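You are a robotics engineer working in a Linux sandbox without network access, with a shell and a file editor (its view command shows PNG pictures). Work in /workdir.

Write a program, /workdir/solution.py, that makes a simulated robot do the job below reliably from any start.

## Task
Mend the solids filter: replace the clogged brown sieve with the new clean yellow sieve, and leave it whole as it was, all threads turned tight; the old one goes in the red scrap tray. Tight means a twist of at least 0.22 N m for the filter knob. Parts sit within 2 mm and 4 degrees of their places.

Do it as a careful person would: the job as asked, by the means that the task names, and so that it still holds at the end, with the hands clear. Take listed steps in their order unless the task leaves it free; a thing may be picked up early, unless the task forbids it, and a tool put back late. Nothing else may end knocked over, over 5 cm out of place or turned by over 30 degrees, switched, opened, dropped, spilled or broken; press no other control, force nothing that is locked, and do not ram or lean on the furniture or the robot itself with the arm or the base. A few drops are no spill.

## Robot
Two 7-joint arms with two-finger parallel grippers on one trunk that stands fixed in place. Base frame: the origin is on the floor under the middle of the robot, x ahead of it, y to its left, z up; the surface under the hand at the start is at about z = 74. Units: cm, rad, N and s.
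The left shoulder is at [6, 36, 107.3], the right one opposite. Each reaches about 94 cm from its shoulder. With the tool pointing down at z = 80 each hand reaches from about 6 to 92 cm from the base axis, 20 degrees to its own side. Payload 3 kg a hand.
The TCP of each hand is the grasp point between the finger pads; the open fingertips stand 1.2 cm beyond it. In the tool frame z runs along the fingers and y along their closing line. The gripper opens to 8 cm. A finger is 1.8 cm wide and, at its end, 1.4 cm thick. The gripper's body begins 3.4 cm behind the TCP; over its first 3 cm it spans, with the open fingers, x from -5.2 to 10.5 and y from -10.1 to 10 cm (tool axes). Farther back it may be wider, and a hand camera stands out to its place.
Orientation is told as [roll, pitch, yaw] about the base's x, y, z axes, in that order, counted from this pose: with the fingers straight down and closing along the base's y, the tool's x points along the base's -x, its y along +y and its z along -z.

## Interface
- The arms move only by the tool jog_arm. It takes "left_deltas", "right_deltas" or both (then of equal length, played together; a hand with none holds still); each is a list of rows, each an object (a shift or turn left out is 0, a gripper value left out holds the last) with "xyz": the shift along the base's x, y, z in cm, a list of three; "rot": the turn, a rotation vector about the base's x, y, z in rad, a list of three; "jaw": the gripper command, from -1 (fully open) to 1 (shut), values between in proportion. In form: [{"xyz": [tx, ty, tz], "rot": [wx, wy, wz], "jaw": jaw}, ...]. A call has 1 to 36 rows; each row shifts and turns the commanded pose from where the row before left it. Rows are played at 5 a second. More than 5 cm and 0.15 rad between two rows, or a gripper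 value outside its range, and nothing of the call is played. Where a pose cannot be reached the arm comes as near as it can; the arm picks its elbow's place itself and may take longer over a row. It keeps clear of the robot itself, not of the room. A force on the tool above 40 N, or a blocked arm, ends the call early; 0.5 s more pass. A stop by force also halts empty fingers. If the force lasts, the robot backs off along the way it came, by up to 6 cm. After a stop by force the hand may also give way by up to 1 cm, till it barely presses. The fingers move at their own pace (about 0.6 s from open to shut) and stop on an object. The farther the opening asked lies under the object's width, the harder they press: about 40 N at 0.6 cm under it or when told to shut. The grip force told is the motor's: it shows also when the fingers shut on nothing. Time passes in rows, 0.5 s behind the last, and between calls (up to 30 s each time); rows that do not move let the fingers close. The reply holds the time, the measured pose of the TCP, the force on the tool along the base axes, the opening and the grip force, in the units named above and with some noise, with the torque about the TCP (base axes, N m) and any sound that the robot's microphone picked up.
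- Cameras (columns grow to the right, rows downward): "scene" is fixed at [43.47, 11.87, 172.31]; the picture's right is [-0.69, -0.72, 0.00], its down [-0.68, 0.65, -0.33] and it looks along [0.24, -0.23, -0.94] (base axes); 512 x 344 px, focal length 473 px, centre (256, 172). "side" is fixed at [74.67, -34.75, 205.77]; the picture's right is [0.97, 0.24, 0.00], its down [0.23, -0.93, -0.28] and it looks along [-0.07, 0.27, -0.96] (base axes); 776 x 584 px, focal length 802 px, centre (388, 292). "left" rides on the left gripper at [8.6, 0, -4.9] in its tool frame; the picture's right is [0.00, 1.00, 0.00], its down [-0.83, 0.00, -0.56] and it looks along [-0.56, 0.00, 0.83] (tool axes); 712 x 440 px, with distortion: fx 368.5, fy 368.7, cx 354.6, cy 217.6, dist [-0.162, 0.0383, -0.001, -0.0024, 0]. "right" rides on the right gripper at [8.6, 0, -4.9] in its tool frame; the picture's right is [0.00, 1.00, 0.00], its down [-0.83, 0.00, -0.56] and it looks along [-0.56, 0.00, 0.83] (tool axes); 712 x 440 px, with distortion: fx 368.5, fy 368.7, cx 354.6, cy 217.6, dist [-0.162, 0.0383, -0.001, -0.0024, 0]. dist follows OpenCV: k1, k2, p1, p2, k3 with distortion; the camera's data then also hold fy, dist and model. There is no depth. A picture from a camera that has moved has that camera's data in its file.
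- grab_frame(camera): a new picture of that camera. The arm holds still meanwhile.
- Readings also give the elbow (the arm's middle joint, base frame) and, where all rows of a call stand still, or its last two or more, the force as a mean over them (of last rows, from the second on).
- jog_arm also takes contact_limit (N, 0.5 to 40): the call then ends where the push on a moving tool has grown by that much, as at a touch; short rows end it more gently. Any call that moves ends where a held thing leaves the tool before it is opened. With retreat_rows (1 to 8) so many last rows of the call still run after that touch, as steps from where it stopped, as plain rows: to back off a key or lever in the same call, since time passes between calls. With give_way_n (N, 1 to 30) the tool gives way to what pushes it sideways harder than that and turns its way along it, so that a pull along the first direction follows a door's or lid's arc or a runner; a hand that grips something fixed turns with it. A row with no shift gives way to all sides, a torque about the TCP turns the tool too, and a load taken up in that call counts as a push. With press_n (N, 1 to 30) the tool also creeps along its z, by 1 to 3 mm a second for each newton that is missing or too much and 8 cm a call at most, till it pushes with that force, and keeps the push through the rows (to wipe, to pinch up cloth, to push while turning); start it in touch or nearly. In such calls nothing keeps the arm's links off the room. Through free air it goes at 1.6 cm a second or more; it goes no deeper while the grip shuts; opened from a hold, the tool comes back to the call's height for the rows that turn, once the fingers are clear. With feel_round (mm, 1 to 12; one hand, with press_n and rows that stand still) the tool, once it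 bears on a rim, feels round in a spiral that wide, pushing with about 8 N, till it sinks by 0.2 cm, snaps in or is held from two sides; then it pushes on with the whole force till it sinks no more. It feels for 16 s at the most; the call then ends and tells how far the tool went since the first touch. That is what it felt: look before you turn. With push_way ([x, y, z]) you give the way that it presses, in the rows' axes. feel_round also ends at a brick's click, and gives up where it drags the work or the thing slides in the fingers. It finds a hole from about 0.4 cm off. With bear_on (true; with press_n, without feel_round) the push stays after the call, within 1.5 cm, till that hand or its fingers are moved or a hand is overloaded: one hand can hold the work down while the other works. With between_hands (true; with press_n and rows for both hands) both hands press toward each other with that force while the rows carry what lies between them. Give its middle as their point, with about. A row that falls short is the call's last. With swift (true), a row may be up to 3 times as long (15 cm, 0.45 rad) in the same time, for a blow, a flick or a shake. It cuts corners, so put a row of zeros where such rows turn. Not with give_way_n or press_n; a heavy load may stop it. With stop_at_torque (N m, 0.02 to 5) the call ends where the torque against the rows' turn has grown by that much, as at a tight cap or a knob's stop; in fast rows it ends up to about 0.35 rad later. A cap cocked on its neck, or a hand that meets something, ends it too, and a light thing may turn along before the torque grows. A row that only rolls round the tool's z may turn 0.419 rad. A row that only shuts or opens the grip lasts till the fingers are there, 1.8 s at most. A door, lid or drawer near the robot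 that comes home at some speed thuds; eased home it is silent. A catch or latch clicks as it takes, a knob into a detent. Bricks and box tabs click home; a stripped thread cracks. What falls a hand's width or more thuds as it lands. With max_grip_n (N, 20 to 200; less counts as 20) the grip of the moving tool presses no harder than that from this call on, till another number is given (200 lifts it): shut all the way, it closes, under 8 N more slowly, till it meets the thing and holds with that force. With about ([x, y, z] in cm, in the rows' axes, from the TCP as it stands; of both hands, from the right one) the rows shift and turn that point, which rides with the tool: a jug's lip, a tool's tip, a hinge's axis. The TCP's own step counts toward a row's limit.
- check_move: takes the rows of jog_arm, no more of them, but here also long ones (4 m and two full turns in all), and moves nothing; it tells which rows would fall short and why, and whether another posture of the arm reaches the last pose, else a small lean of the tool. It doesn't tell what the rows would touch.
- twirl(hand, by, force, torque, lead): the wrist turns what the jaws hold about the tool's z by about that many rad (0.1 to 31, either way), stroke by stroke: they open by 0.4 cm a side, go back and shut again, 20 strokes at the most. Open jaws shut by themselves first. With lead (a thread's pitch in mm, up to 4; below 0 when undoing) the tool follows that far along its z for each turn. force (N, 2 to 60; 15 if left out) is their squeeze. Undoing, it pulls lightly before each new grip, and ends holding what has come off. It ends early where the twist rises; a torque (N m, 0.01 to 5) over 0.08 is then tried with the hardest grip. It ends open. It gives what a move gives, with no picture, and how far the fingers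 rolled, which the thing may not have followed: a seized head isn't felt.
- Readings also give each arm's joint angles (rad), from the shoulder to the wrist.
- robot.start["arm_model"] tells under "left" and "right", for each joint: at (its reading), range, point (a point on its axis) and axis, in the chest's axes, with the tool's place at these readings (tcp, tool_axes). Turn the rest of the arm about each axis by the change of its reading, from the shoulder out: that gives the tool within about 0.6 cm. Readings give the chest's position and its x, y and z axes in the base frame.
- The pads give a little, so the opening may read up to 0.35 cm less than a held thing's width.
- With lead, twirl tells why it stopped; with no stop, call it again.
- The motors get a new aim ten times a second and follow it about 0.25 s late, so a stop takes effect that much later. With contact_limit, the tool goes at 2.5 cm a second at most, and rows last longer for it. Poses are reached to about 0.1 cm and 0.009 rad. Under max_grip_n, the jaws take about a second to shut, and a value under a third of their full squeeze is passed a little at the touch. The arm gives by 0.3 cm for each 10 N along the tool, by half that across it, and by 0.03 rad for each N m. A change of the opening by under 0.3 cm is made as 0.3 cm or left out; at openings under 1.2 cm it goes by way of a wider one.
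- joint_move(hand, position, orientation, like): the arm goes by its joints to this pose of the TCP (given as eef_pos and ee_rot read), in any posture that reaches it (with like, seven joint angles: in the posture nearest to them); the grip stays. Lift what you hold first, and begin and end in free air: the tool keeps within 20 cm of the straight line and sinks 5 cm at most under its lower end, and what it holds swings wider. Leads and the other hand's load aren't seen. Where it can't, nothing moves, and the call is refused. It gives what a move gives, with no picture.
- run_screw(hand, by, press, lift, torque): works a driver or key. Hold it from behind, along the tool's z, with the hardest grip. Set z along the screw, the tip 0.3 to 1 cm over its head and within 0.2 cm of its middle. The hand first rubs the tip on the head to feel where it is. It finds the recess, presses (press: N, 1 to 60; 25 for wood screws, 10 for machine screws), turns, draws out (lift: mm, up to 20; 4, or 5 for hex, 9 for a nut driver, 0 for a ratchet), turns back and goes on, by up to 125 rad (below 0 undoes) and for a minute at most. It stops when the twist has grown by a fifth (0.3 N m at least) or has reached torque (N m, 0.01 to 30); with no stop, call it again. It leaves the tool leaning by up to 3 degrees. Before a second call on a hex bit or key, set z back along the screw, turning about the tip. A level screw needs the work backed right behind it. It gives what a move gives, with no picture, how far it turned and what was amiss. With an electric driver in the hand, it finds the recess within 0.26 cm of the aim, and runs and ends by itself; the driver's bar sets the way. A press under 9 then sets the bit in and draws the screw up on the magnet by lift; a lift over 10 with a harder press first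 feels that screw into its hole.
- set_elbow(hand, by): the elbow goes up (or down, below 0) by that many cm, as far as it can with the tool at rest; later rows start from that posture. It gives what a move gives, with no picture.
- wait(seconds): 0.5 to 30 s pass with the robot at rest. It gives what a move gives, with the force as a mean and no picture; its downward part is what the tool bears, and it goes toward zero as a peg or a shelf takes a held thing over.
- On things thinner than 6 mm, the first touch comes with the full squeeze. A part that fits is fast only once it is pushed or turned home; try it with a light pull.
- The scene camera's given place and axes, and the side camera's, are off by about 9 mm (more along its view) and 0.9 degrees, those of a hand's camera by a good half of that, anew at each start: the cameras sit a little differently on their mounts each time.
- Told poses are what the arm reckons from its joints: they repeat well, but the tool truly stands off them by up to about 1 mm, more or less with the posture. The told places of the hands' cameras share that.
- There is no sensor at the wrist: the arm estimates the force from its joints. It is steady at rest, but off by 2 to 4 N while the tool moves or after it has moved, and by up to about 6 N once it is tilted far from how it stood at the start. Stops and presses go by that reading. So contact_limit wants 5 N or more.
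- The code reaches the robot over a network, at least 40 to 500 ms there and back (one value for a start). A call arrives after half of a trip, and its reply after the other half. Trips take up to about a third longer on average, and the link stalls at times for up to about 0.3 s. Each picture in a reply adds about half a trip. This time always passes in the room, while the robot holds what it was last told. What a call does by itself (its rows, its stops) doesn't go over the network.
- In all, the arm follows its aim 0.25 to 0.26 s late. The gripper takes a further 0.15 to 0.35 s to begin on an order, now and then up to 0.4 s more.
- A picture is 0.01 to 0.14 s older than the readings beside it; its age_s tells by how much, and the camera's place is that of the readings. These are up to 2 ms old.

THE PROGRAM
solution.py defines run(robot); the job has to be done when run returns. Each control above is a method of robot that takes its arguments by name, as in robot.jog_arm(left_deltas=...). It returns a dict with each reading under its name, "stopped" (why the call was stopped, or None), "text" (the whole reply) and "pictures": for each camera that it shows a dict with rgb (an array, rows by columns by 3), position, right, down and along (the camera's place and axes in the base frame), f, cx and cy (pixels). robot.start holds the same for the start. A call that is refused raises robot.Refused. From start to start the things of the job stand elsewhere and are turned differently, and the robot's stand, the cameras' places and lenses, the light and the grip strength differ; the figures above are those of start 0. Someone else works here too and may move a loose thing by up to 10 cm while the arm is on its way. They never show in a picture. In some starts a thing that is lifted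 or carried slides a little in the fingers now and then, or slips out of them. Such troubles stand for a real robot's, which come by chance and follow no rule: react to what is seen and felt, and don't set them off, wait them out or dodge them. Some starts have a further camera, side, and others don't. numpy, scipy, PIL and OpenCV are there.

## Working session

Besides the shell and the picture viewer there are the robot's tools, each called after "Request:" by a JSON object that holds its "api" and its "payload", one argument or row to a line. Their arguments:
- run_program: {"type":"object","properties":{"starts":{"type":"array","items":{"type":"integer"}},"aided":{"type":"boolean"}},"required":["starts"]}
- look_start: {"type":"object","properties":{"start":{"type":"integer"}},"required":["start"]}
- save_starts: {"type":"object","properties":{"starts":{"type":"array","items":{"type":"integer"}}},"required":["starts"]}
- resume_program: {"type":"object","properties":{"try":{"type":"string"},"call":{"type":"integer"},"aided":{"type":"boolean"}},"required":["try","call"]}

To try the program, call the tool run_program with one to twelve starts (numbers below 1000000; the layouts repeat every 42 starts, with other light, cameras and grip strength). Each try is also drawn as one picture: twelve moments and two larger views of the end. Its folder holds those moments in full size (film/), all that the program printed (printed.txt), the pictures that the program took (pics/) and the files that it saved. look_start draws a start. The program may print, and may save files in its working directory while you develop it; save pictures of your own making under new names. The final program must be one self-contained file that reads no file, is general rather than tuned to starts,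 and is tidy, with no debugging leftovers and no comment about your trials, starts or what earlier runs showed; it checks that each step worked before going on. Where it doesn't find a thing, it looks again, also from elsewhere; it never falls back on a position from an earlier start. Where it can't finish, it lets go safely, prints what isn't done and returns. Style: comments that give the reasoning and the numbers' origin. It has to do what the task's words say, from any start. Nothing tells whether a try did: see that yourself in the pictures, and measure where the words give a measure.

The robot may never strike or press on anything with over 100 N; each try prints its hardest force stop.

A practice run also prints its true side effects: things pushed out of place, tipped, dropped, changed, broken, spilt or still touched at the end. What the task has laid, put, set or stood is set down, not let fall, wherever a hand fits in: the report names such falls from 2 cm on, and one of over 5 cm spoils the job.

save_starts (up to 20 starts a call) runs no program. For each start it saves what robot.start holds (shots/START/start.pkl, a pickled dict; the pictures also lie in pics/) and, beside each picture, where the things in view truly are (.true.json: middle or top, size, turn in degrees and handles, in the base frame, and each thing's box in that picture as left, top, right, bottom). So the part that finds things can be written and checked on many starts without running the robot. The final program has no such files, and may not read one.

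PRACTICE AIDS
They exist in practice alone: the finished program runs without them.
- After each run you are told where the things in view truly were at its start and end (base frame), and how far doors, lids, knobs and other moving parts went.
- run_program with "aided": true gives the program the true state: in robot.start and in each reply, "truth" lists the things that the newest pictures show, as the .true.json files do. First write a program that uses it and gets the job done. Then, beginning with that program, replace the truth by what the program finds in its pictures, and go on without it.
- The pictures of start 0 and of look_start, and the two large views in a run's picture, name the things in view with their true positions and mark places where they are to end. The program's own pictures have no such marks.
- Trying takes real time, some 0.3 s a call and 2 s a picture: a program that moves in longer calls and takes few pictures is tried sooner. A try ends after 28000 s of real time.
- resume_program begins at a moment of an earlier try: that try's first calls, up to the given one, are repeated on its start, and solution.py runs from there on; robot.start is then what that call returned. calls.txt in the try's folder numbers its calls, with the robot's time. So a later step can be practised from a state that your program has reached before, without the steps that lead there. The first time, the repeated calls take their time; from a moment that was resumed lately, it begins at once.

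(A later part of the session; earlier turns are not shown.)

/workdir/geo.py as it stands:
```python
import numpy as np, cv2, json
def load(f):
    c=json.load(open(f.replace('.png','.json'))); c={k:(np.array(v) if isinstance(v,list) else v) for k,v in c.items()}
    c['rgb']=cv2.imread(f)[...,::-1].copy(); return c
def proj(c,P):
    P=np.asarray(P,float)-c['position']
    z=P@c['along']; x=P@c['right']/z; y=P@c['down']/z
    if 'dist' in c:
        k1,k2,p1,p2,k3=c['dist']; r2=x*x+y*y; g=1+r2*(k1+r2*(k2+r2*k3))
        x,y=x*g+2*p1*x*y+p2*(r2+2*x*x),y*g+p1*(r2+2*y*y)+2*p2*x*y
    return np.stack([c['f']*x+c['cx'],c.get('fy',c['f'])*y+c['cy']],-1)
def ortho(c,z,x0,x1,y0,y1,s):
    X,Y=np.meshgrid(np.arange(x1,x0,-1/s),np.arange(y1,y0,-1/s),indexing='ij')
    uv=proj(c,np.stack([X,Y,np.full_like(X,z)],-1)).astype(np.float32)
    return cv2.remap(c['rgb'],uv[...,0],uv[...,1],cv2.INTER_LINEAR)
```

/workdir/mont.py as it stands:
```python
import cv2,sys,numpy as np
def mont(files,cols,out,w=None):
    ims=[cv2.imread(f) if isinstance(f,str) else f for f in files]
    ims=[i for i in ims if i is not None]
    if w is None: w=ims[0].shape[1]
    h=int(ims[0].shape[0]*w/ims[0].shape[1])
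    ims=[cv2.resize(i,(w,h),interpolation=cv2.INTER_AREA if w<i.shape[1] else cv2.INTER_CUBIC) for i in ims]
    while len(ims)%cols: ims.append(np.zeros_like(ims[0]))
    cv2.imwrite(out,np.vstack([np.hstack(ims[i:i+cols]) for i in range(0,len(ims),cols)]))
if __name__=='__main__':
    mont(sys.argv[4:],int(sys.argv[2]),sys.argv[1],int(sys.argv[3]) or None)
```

```bash
cd /workdir && cat src/c_job.py
```

```text
# ------------------------------------------------------------------- the job

# seat:  height of the part's foot above the filter's foot when it is in place
# grip:  the TCP's height above the part's foot; width: the opening on it
# lean:  of the hand. A sieve lies so deep that the rod would meet an upright
#        palm; leaning lets the rod pass beside it, with the TCP 0.2 cm off the axis.
# mouth: height of the bore's lower end above the foot
# bulk:  (radius, height) of the cylinders that enclose the part
Part = namedtuple('Part', 'name shape seat grip width lean mouth bulk')
SIEVE_SIZES = 2.4, 5.15, 2.15, 0.58, 0.0, ((4.0, 2.7), (1.1, 4.8))
KNOB = Part('knob', KNOB_SHAPE, 11.2, 1.3, 3.8, 0.0, 0.0, ((2.0, 1.6),))
LID = Part('lid', LID_SHAPE, 7.9, 3.2, 2.95, 0.0, 1.0, ((5.2, 1.9), (1.5, 3.3)))
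BAFFLE = Part('baffle', BAFFLE_SHAPE, 7.2, 2.2, 2.3, 0.0, 0.0, ((4.1, 0.3), (1.2, 1.8)))
OLD_SIEVE = Part('brown sieve', OLD_SIEVE_SHAPE, *SIEVE_SIZES)
NEW_SIEVE = Part('yellow sieve', NEW_SIEVE_SHAPE, *SIEVE_SIZES)

TABLE_Z = 74.0     # as the task tells it; the pictures then give it exactly
BOARD = 1.0        # thickness of the board that the filter and the tray stand on
TRAY_FLOOR = 0.4
RIM = 8.4          # of the bowl, above its foot
CARRY = 19.3       # TCP height above the board at which a held sieve clears the knob by 1.3 cm
PITCH = 0.125      # of the M8 thread
SURE = 0.55        # right fits have a support of 0.7 or more, wrong ones up to 0.4
TRIES = 4


def on_rod(part):
    """The part's shape as it shows in the bowl, behind the wall and the rod."""
    shape = copy.copy(part.shape)
    shape.solids = list(shape.solids) + [(a, b, low - part.seat, high - part.seat)
                                         for a, b, low, high in BOWL_SOLIDS]
    return shape


def looks_right(view, shape, pose):
    """The two sieves have the same edges, so their colour has to tell them apart.

    Against the picture's grey, the hub and rim have about 0.47 as much blue as
    green on the yellow one, and about 0.7 on the brown one.
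    """
    if shape not in (NEW_SIEVE_SHAPE, OLD_SIEVE_SHAPE):
        return True
    points = np.concatenate([ring(0.75, 4.8, LIGHT)[0], ring(3.83, 2.62, LIGHT)[0]])
    colours = pick_pixels(view.rgb, view.project(pose(points))) / np.median(view.rgb, (0, 1))
    yellow = np.percentile(colours[:, 2] / (colours[:, 1] + 1e-3), 35) < 0.56
    return yellow == (shape is NEW_SIEVE_SHAPE)


class Job:
    def __init__(self, robot):
        self.left, self.right = self.hands = Hand(robot, 'left'), Hand(robot, 'right')
        self.filter = Pose((0, 0, TABLE_Z + BOARD))
        self.filter_shape = WHOLE_FILTER
        self.stack = [OLD_SIEVE, BAFFLE, LID, KNOB]  # what is on the rod, from below
        self.places = {}  # by name, where each loose thing was last seen
        self.home_yaw = {}

    @property
    def board(self):
        return self.filter.p[2]

    def on_axis(self, height):
        return self.filter.p + height * UP

    # ---- getting about

    def travel(self, hand, goal, opening=None):
        """Up, across and down again, above everything on the table."""
        here, safe = hand.pose, self.board + CARRY
        if apart(here.p, goal.p) > 2.5 or abs(wrap(heading_of(goal.R) - heading_of(here.R))) > 0.3:
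            if here.p[2] < safe - 0.5:
                hand.go(raised(here, safe - here.p[2]))
            if goal.p[2] < safe:
                hand.go(raised(goal, safe - goal.p[2]), opening=opening)
        hand.go(goal, opening=opening)

    def retire(self, hand):
        """Back near its shoulder, where it is out of the other arm's way."""
        self.travel(hand, Pose(hand.shoulder * (1, 0.9, 1) + (24, 0, 2), attitude(0)))

    def attitudes(self, hand, place, lean):
        """Ways to hold the hand at a place, the most natural first."""
        usual = hand.facing(place) if lean else 0.0
        return [attitude(usual + side * k * 0.26, lean) for k in range(7) for side in (1, -1)][1:]

    def look_at(self, hand, target, distance, lean=0.0):
        """A picture with the target so far beyond the fingers, or None if out of reach."""
        if hand.load:
            choices = [hand.pose.R] + self.attitudes(hand, target, hand.load.part.lean)[:1]
            choices = choices[::-1]
        else:
            choices = [self.attitudes(hand, target, a)[0] for a in (lean, NEW_SIEVE.lean, 0.9)]
        for R in choices:
            goal = Pose(target - distance * R[:, 2], R)
            if self.room_at(goal, OPEN) > 1 and hand.reaches(goal):
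                self.travel(hand, goal, None if hand.load else OPEN)
                return self.see_past_load(hand) if hand.load else hand.look()
        return None

    def room_at(self, tool, opening, taking=None):
        """The least gap between the hand and the things on the table."""
        x, y, z = self.filter.p
        # The filter: body with knob, the two nozzles, foot plate with its brackets.
        posts = [(x, y, 5.3, z + 12.8), (x, y + 6.5, 1.6, z + 7.6), (x, y - 6.5, 1.6, z + 7.6),
                 (x, y, 9.0, z + 1.7)]
        for part in (KNOB, LID, BAFFLE, OLD_SIEVE, NEW_SIEVE):
            if part is not taking and part.name in self.places:
                x, y, z = self.places[part.name].p
                posts += [(x, y, radius, z + height) for radius, height in part.bulk]
        hull = tool(hand_hull(opening))
        return min(np.maximum(np.hypot(hull[:, 0] - x, hull[:, 1] - y) - radius, hull[:, 2] - top).min()
                   for x, y, radius, top in posts)

    # ---- finding things

    def find_in(self, view, shape, centre, radius, levels):
        """The shape's pose near the centre, standing on one of the levels, or None."""
        if view is None:
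            return None
        for z in levels:
            found = search(view, shape, np.array([*centre[:2], z]), radius, 0.4)
            if found.support > SURE and looks_right(view, shape, found.pose):
                z = min(levels, key=lambda level: abs(level - found.pose.p[2]))
                start = Pose((*found.pose.p[:2], z), found.pose.R)
                return fit([view], shape, start, (1, 1, 0.02, 0, 0, 0.2 * bool(shape.period))).pose
        return None

    def find_filter(self):
        """Roughly, from the start pictures or else from a sweep over the table."""
        middle = np.array([68.0, 0.0, self.board])  # of where both hands can work
        views = [hand.view for hand in self.hands]
        sweep = [(hand, middle + (x, hand.shoulder[1] / 5, RIM))
                 for x in (-8, 4, -20) for hand in self.hands]
        while True:
            found = max((search(view, WHOLE_FILTER, middle, 28, 1.0) for view in views),
                        key=lambda f: f.support)
            if found.support > SURE:
                self.filter = found.pose
                return
            if not sweep:
                raise Unfinished('the filter was not found')
            hand, target = sweep.pop(0)
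            self.travel(hand, Pose(target + (-8, 0, 24), attitude(0)))
            views = [hand.look()]
            self.retire(hand)

    def calibrate(self, hand):
        """Fit the camera's seat and the filter's place together, from several sides."""
        target, lean = self.on_axis(RIM + 1), NEW_SIEVE.lean
        facing, side = hand.facing(target), np.sign(hand.shoulder[1])
        stations = [(0, 0, 10), (-1.6 * side, 0, 12), (facing, 0, 10),
                    (facing + 0.5 * side, lean, 13), (facing, lean, 20), (facing, lean, 10)]
        for _ in range(2):
            views = []
            for heading, tilt, distance in stations:
                R = attitude(heading, tilt)
                goal = Pose(target - distance * R[:, 2], R)
                if hand.reaches(goal):
                    hand.go(goal, opening=OPEN)
                    views.append(hand.look())
            if len(views) < 2:
                break
            shape = self.filter_shape
            found = search(views[-1], shape, self.filter.p, 4, 0.5)
            found = fit(views, shape, found.pose, (1, 1, 1, 0, 0, 0.2 * bool(shape.period)),
                        (12, 9, 6, 4, 3, 2, 2), (0.3, 0.3, 0.3, 0.02, 0.02, 0.02))
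            if found.support > SURE:
                self.filter, hand.mount, hand.calibrated = found.pose, views[0].mount, True
                return
        raise Unfinished(f'the {hand.name} camera does not make out the filter')

    def sight_filter(self, hand, distance=14.0):
        """Measure the rod's place anew; returns the picture."""
        for distance, radius in ((distance, 0.8), (distance + 3, 4), (distance + 9, 12)):
            view = self.look_at(hand, self.on_axis(RIM), distance,
                                self.stack[-1].lean if self.stack else NEW_SIEVE.lean)
            found = view and search(view, self.filter_shape, self.filter.p, radius, 0.02)
            if found and found.support > SURE:
                self.filter = Pose((*found.pose.p[:2], self.board), found.pose.R)
                return view
        raise Unfinished('the filter is no longer made out')

    def seated(self, view, part):
        """The part's pose if the picture shows it on the rod, or None."""
        found = search(view, on_rod(part), self.on_axis(part.seat), 0.3, 0.3)
        right = found.support > 0.5 and apart(found.pose.p, self.filter.p) < 0.25
        return found.pose if right else None

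    def locate(self, hand, shape, lean, levels):
        """Where a loose thing stands: first where it was last seen, then all over the table."""
        last = self.places.get(shape.name)
        side = np.sign(hand.shoulder[1])
        looks = [(last.p, 16), (last.p, 28)] if last else []
        looks += [(self.filter.p + (x, y * side, 0), 28)
                  for y in (22, 0, -22) for x in (-4, -22, 10)]
        for target, distance in looks:
            view = self.look_at(hand, target, distance, lean)
            pose = self.find_in(view, shape, target, 0.8 * distance, levels)
            if pose:
                self.places[shape.name] = pose
                return pose
        raise Unfinished(f'the {shape.name} was not found')

    @property
    def levels(self):
        """The heights that a loose part can stand at: table and board."""
        return self.board - BOARD, self.board

    def see_past_load(self, hand):
        """A picture in which the held part is measured, and then left out."""
        view, part = hand.look(), hand.load.part
        expected = view.tool @ hand.load.grasp
        yaw = 0.3 * bool(part.shape.period)
        found = fit([view], part.shape, expected, (0.3, 0.3, 0.3, 0.03, 0.03, yaw), (9, 6, 4, 3, 2, 2))
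        if found.support < 0.65:
            # It has slid: look for it around the fingers.
            places = np.concatenate([grid(expected.p + z * UP, 1.2, 0.1) for z in np.arange(-1.2, 0.7, 0.15)])
            start = Pose(places[np.argmax(scan(view, part.shape, places, [expected.R], 0.1))], expected.R)
            found = max(found, fit([view], part.shape, start, (0.5, 0.5, 0.5, 0.2, 0.2, yaw),
                                   (16, 12, 9, 6, 4, 3, 2, 2)), key=lambda f: f.support)
        if found.support > 0.45:
            hand.load = hand.load._replace(grasp=view.tool.inverse() @ found.pose)
        view.blocks.append((view.tool @ hand.load.grasp)(part.shape.at * 1.03))
        return view

    # ---- taking and setting down

    def grip_pose(self, part, foot, R):
        lean_side = -R[:, 2] * (1, 1, 0) / math.sin(NEW_SIEVE.lean)
        return Pose(foot + part.grip * UP + 0.2 * lean_side, R)

    def close_on(self, hand, part, pose, grip):
        """Lower the open fingers from just above the part and shut; returns whether it holds."""
        hand.line_up(raised(grip, hand.pose.p[2] - grip.p[2]), 0.07)
        hand.feel_to(grip.p[2], 0.3, 7)
        if hand.pose.p[2] > grip.p[2] + 0.25:
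            return False
        hand.shut()
        if abs(hand.opening - part.width) > 0.35:
            hand.open(part.width + 0.75)
            return False
        hand.load = Load(part, hand.opening, hand.pose.inverse() @ pose)
        self.places.pop(part.name, None)
        return True

    def take_loose(self, hand, part):
        """Pick a part up from the table, following it if it is moved meanwhile."""
        opening = part.width + 2.4
        pose = self.locate(hand, part.shape, part.lean, self.levels)
        for _ in range(2 * TRIES):
            grips = [self.grip_pose(part, pose.p, R) for R in self.attitudes(hand, pose.p, part.lean)]
            grips.sort(key=lambda grip: -min(self.room_at(grip, opening, part), 1.0))
            grip = next((g for g in grips if hand.reaches(g, CARRY - part.grip)), None)
            if grip is None or self.room_at(grip, opening, part) < 0:
                raise Unfinished(f'the {part.name} cannot be got at')
            self.travel(hand, raised(grip, 3.5), opening)
            seen = self.find_in(hand.look(), part.shape, pose.p, 1.5, self.levels)
            if seen and apart(seen.p, pose.p) < 1.0:
                if self.close_on(hand, part, seen, self.grip_pose(part, seen.p, grip.R)):
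                    hand.go(raised(hand.pose, 3.0), 1.0)
                    return
                hand.go(raised(grip, 3.5))
            pose = self.locate(hand, part.shape, part.lean, self.levels)
        raise Unfinished(f'the {part.name} could not be gripped')

    def take_off_rod(self, hand, part):
        """Grip the top part of the stack and draw it off the rod."""
        # Wider than this, the fingers' roots would land on the bowl's rim.
        opening = part.width + (0.75 if part.lean else 1.8)
        for _ in range(TRIES):
            view = self.sight_filter(hand, 10.0)
            pose = self.seated(view, part)
            if pose is None:
                continue
            self.home_yaw.setdefault(part.name, pose.yaw)
            foot = self.on_axis(part.seat)
            grip = self.grip_pose(part, foot, self.attitudes(hand, foot, part.lean)[0])
            self.travel(hand, raised(grip, ROD_TOP + 3.0 - part.seat - part.grip), opening)
            hand.go(raised(grip, 2.2), 1.5)
            if self.close_on(hand, part, Pose(foot, pose.R), grip):
                self.draw_off(hand)
                return
        raise Unfinished(f'the {part.name} could not be gripped on the rod')

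    def draw_off(self, hand):
        part = hand.load.part
        if hand.feel_to(self.board + ROD_TOP + 1.0 + part.grip, 0.5, 20):
            raise Unfinished(f'the {part.name} sticks on the rod')
        self.restack([p for p in self.stack if p is not part])

    def restack(self, stack):
        self.stack = stack
        self.filter_shape = WHOLE_FILTER if KNOB in stack else LIDDED_BOWL if LID in stack else OPEN_BOWL

    def holding_at(self, hand, foot, R):
        """The tool's pose, headed like R, at which the held part stands upright on foot."""
        level = hand.load.grasp.inverse()
        return upright(foot, heading_of(R) - heading_of(level.R)) @ level

    def stand_down(self, hand, goal):
        """Lower the held part till it stands, and let go; returns whether it stood at the goal."""
        part = hand.load.part
        hand.feel_to(goal.p[2] + 0.4, 0.4, 7)
        if hand.pose.p[2] < goal.p[2] + 0.6:
            hand.feel_to(goal.p[2] - 0.4, 0.12, 5)
        if hand.pose.p[2] > goal.p[2] + 0.3:
            return False
        self.places[part.name] = hand.pose @ hand.load.grasp
        hand.open(part.width + 1.5)
        hand.go(raised(hand.pose, 4.0), 2.0)
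        return True

    def park(self, hand):
        """Set the held part on a bare patch of the table, in front of the board."""
        part = hand.load.part
        side = np.sign(hand.shoulder[1])
        for x, y in [(x, y * side) for x in (-22, -33) for y in (0, 12, -12, 24, -24)]:
            spot = self.filter.p + (x, y, -BOARD)
            if any(apart(spot, pose.p) < 11.5 for pose in self.places.values()):
                continue
            view = self.look_at(hand, spot, 21)
            if view is None or not is_bare(view, spot, part.bulk[0][0] + 1.0):
                continue
            R = self.attitudes(hand, spot, part.lean)[0]
            self.travel(hand, raised(self.holding_at(hand, spot, R), 2.0))
            self.see_past_load(hand)
            goal = self.holding_at(hand, spot, R)
            hand.go(raised(goal, 1.5))
            if self.stand_down(hand, goal):
                return
        raise Unfinished(f'there is no free place for the {part.name}')

    def scrap(self, hand):
        """Set the held sieve on the floor of the tray."""
        for _ in range(TRIES):
            tray = self.locate(hand, TRAY, 0, [self.board])
            foot = tray.p + TRAY_FLOOR * UP
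            R = self.attitudes(hand, foot, OLD_SIEVE.lean)[0]
            # Just above the tray's 3 cm wall: is the tray still there?
            self.travel(hand, raised(self.holding_at(hand, foot, R), 4.0))
            seen = self.find_in(self.see_past_load(hand), TRAY, tray.p, 1.5, [self.board])
            if seen and apart(seen.p, tray.p) < 0.8:
                goal = self.holding_at(hand, foot, R)
                hand.go(raised(goal, 3.5))
                if self.stand_down(hand, goal):
                    return
        raise Unfinished('the brown sieve could not be set into the tray')

    # ---- onto the rod

    def thread_on(self, hand, depth):
        """Bring the held part's bore onto the rod, and so far down it.

        The bore is only 0.08 cm wider than the rod, so both are measured just before.
        """
        part = hand.load.part
        entry = ROD_TOP - part.mouth
        for attempt in range(TRIES + 2):
            self.sight_filter(hand)
            R = self.attitudes(hand, self.filter.p, part.lean)[0]
            if part is BAFFLE:  # its spokes go back as they were
                level = hand.load.grasp.inverse()
                R = attitude(wrap(self.home_yaw[part.name] + heading_of(level.R), BAFFLE_SHAPE.period))
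            self.travel(hand, self.holding_at(hand, self.on_axis(ROD_TOP + 1.0), R))
            self.see_past_load(hand)
            goal = self.holding_at(hand, self.on_axis(entry), R)
            hand.line_up(raised(goal, 0.3))
            hand.feel_to(goal.p[2] - depth, 0.1, 6)
            if hand.pose.p[2] < goal.p[2] - depth + 0.15:
                return goal
            hand.go(raised(goal, 1.0 + part.mouth), 1.0)
        raise Unfinished(f'the {part.name} does not go onto the rod')

    def fit_on(self, hand):
        """Slide the held part down the rod onto its seat, and let go."""
        part = hand.load.part
        seat = self.thread_on(hand, 0.9).p[2] - (ROD_TOP - part.mouth - part.seat)
        for force in (8, 12, 16):
            if not hand.feel_to(seat + 0.35, 0.35, force):
                break
        hand.feel_to(seat - 0.25, 0.1, 5)
        if hand.pose.p[2] > seat + 0.8:
            self.draw_off(hand)
            self.park(hand)
            return
        hand.open(part.width + 0.75)
        self.restack(self.stack + [part])
        hand.go(raised(hand.pose, self.board + ROD_TOP + 3 - hand.pose.p[2]), 1.5)

    # ---- the knob

    def unscrew(self, hand):
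        """Turn the knob off its thread, stroke by stroke, and lift it away."""
        view = self.sight_filter(hand, 10.0)
        grip = self.grip_pose(KNOB, self.on_axis(KNOB.seat), attitude(0))
        self.travel(hand, raised(grip, 3.0), KNOB.width + 1.5)
        hand.roll(hand.roll_room[1] - 0.25)
        hand.line_up(Pose(grip.p + 2.0 * UP, attitude(heading_of(hand.pose.R))))
        if hand.feel_to(grip.p[2], 0.4, 8):
            raise Unfinished('the fingers do not get round the knob')
        turns = 0.0
        while turns < 12:
            hand.shut()
            if abs(hand.opening - KNOB.width) > 0.4:
                raise Unfinished('the knob is not between the fingers')
            stroke = hand.roll_room[0] + 0.25
            hand.roll(stroke)
            turns -= stroke / (2 * math.pi)
            z = grip.p[2] + PITCH * turns
            # It takes about six turns; from five on, a light pull tells whether it is off.
            if turns > 5 and not hand.feel_to(z + 0.7, 0.15, 7):
                hand.load = Load(KNOB, hand.opening,
                                 hand.pose.inverse() @ Pose(hand.pose.p - KNOB.grip * UP))
                self.draw_off(hand)
                return
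            hand.open(KNOB.width + 1.4)
            hand.roll(hand.roll_room[1] - 0.25)
            hand.line_up(Pose((*grip.p[:2], z), attitude(heading_of(hand.pose.R))), 0.08)
        raise Unfinished('the knob does not come off')
```

```bash
cd /workdir && cat src/d_exp.py dev.py rv.py; ls runs
```

```text
def run(robot):
    J = Job(robot)
    J.find_filter()
    main, other = (J.left, J.right) if J.filter.p[1] > 0 else (J.right, J.left)
    J.retire(other)
    J.calibrate(main)
    J.unscrew(main); J.park(main)
    for part in (LID, BAFFLE):
        J.take_off_rod(main, part); J.park(main)
    if main is J.left: J.retire(main); J.calibrate(J.right)
    J.take_off_rod(J.right, OLD_SIEVE); J.scrap(J.right); J.retire(J.right)
    if main is J.right: J.calibrate(J.left)
    J.take_loose(J.left, NEW_SIEVE); J.fit_on(J.left); J.seated(J.sight_filter(J.left, 10), NEW_SIEVE)
    if main is J.right: J.retire(J.left)
    for part in (BAFFLE, LID):
        J.take_loose(main, part); J.fit_on(main); J.seated(J.sight_filter(main, 10), part)
    J.take_loose(main, KNOB)
    J.sight_filter(main)
    pickle.dump((J.filter.p, main.mount.p, main.mount.R, main.told_axes, main.load.width, main.load.grasp.p, main.load.grasp.R), open('state.pkl', 'wb'))


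# ======== development logging (not part of the final program) ========
import pickle, time, functools
np.set_printoptions(precision=3, suppress=True, linewidth=200)
_H = {}
def _fmt(v):
    if isinstance(v, Pose): return f'<{v.p.round(2)} y{v.yaw:.3f} t{min(v.tilt, math.pi - v.tilt):.3f}>'
    if isinstance(v, Fit): return f'{_fmt(v.pose)} s{v.support:.2f}'
    if isinstance(v, (Part, Shape, Hand)): return v.name
    if isinstance(v, View): return f'view{getattr(v, "n", "")}'
    if isinstance(v, float): return f'{v:.2f}'
    if isinstance(v, np.ndarray): return str(v.round(2))
    if isinstance(v, Job): return ''
    if isinstance(v, (list, tuple)): return '[' + ','.join(_fmt(x) for x in v) + ']'
    return str(v)[:150]
_depth = [0]; _clock = [0, 0]
def _log(*a): print(f'{_clock[0]:6.1f} #{_clock[1]:<4d}' + ' ' * _depth[0], *a)
def _trace(owner, name, enter=True, extra=None):
    f = getattr(owner, name, None) if owner else globals().get(name)
    if f is None: return
    @functools.wraps(f)
    def g(*a, **k):
        if enter: _log('>', name, *map(_fmt, a[1:] if owner else a))
        _depth[0] += 1
        try: r = f(*a, **k)
        finally: _depth[0] -= 1
        if not enter: _log(name, *map(_fmt, a[1:] if owner else a), '->', _fmt(r), extra(*a) if extra else '')
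        return r
    if owner: setattr(owner, name, g)
    else: globals()[name] = g
def _state(h, *a):
    r = h.reading; n = h.name
    return f"| at {r[n + '_eef_pos']} {r[n + '_ee_rot']} F{r[n + '_ft_force']} T{r[n + '_wrist_torque']} w{r[n + '_grip_width']}"
for _n in 'find_filter calibrate sight_filter locate take_loose take_off_rod draw_off park scrap thread_on fit_on unscrew screw_on tighten retire recover strip build inspect'.split(): _trace(Job, _n)
for _n in 'seated close_on stand_down'.split(): _trace(Job, _n, False)
for _n in 'line_up feel_to roll shut'.split(): _trace(Hand, _n, False, _state)
for _n in 'search is_bare'.split(): _trace(None, _n, False)
_trace(Job, 'see_past_load', False, lambda j, h: f'grasp {h.load.grasp.p.round(3)} part {_fmt(h.pose @ h.load.grasp)} up {(h.pose @ h.load.grasp).R[:2, 2]} s{_last[0]:.2f}')
_last = [0]; _fit = fit
def fit(*a, **k):
    r = _fit(*a, **k); _last[0] = r.support
    if len(a[0]) > 1: _log('calib', _fmt(r), len(a[0]), a[0][0].mount.p)
    return r
_reaches = Hand.reaches
def _r2(h, *a):
    r = _reaches(h, *a)
    if not r: _log('unreachable', h.name, _fmt(a[0]), heading_of(a[0].R), _txt[0][:200])
    return r
Hand.reaches = _r2
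_look = Hand.look; _txt = ['']
def _l2(h):
    v = _look(h); v.n = _clock[1]
    with open('views.pkl', 'ab') as f: pickle.dump((v.n, h.name, v.tool.p, v.tool.R, v.opening, v.mount.p, v.mount.R, h.load and (h.load.part.name, h.load.grasp.p, h.load.grasp.R)), f)
    return v
Hand.look = _l2
class _Spy:
    def __init__(s, robot): s._r = robot; s.start = robot.start; s.Refused = robot.Refused; s._seen = {}
    def __getattr__(s, name):
        f = getattr(s._r, name)
        def g(**k):
            _clock[1] += 1; r = f(**k); _clock[0] = r.get('clock', _clock[0]); _txt[0] = r['text']
            known = ('clock', 'left_', 'right_', 'chest', 'left joints', 'right joints')
            if name not in ('check_move', 'grab_frame'):
                odd = [l for l in r['text'].split('\n') if not l.startswith(known) and 'changed by as much as was asked' not in l]
                if odd: _log('!!', name, odd)
            if name == 'grab_frame':
                for t in r.get('truth', []):
                    now = (t.get('centre'), t.get('yaw'), t.get('tilt'))
                    if s._seen.get(t['name']) != now and now[0] and t['name'] not in ('leaflet', 'work board'): _log('   TRUE', t['name'], *now)
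                    s._seen[t['name']] = now
            return r
        return g
_run = run
def run(robot):
    t0 = time.time(); _run(_Spy(robot)); print('real s', round(time.time() - t0), 'sim s', _clock[0])
import sys,glob,pickle,re,os
exec(''.join(open(f'/workdir/src/{n}.py').read() for n in ('a_vision','b_hand','c_job')))
from geo import load
from mont import mont
np.set_printoptions(precision=3,suppress=True,linewidth=200)
def rdir(r): return glob.glob(f'/workdir/runs/{int(r):03d}_*')[0]
def index(r):
    d=rdir(r); L=[]; f=open(d+'/views.pkl','rb')
    while True:
        try: L.append(pickle.load(f))
        except EOFError: break
    fs=sorted([x for x in glob.glob(d+'/pics/*.png') if re.search(r'\d_(left|right).png',x) and not os.path.basename(x).startswith('000')],key=lambda x:int(os.path.basename(x).split('_')[0]))[-len(L):]
    return {l[0]:(l,x) for l,x in zip(L,fs)}
def getview(r,n):
    l,f=index(r)[n]; v=View(load(f),Pose(l[2],l[3]),l[4],Pose(l[5],l[6])); v.load=l[7]; v.file=f; return v
def overlay(v,shape,pose,size=640):
    m=match_edges(v,shape,pose,2); uv=v.project(m.points); e=((uv-m.pixel)*m.normal).sum(1)
    lo=uv.min(0)-15; hi=uv.max(0)+15; c=(lo+hi)/2; k=size/max(hi-lo)
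    im=cv2.warpAffine((255*(np.asarray(v.lens['rgb'])[...,::-1]/255.)**.7).astype('uint8'),np.array([[k,0,size/2-k*c[0]],[0,k,size/2-k*c[1]]]),(size,size),flags=cv2.INTER_CUBIC)
    for q,ee,w in zip((uv-c)*k+size/2,e,m.weight): cv2.circle(im,(int(q[0]*16),int(q[1]*16)),24,(0,255,0) if w>.1 and abs(ee)<1 else (0,0,255),-1,cv2.LINE_AA,4)
    return im
if __name__=='__main__':
    ims=[]
    for a in sys.argv[1:]:
        if ':' in a: r,a=a.split(':')
        im=cv2.imread(index(r)[int(a)][1]); cv2.putText(im,f'{r}:{a}',(5,20),0,.7,(255,0,255),2); ims.append(im)
    mont(ims,min(3,len(ims)),'/workdir/v/a.png',660)
004_start0
005_start0
006_start0
007_start0
008_start0
009_start0
010_start2
011_start2
012_start0
013_start0
013_start2
013_start3
013_start4
```

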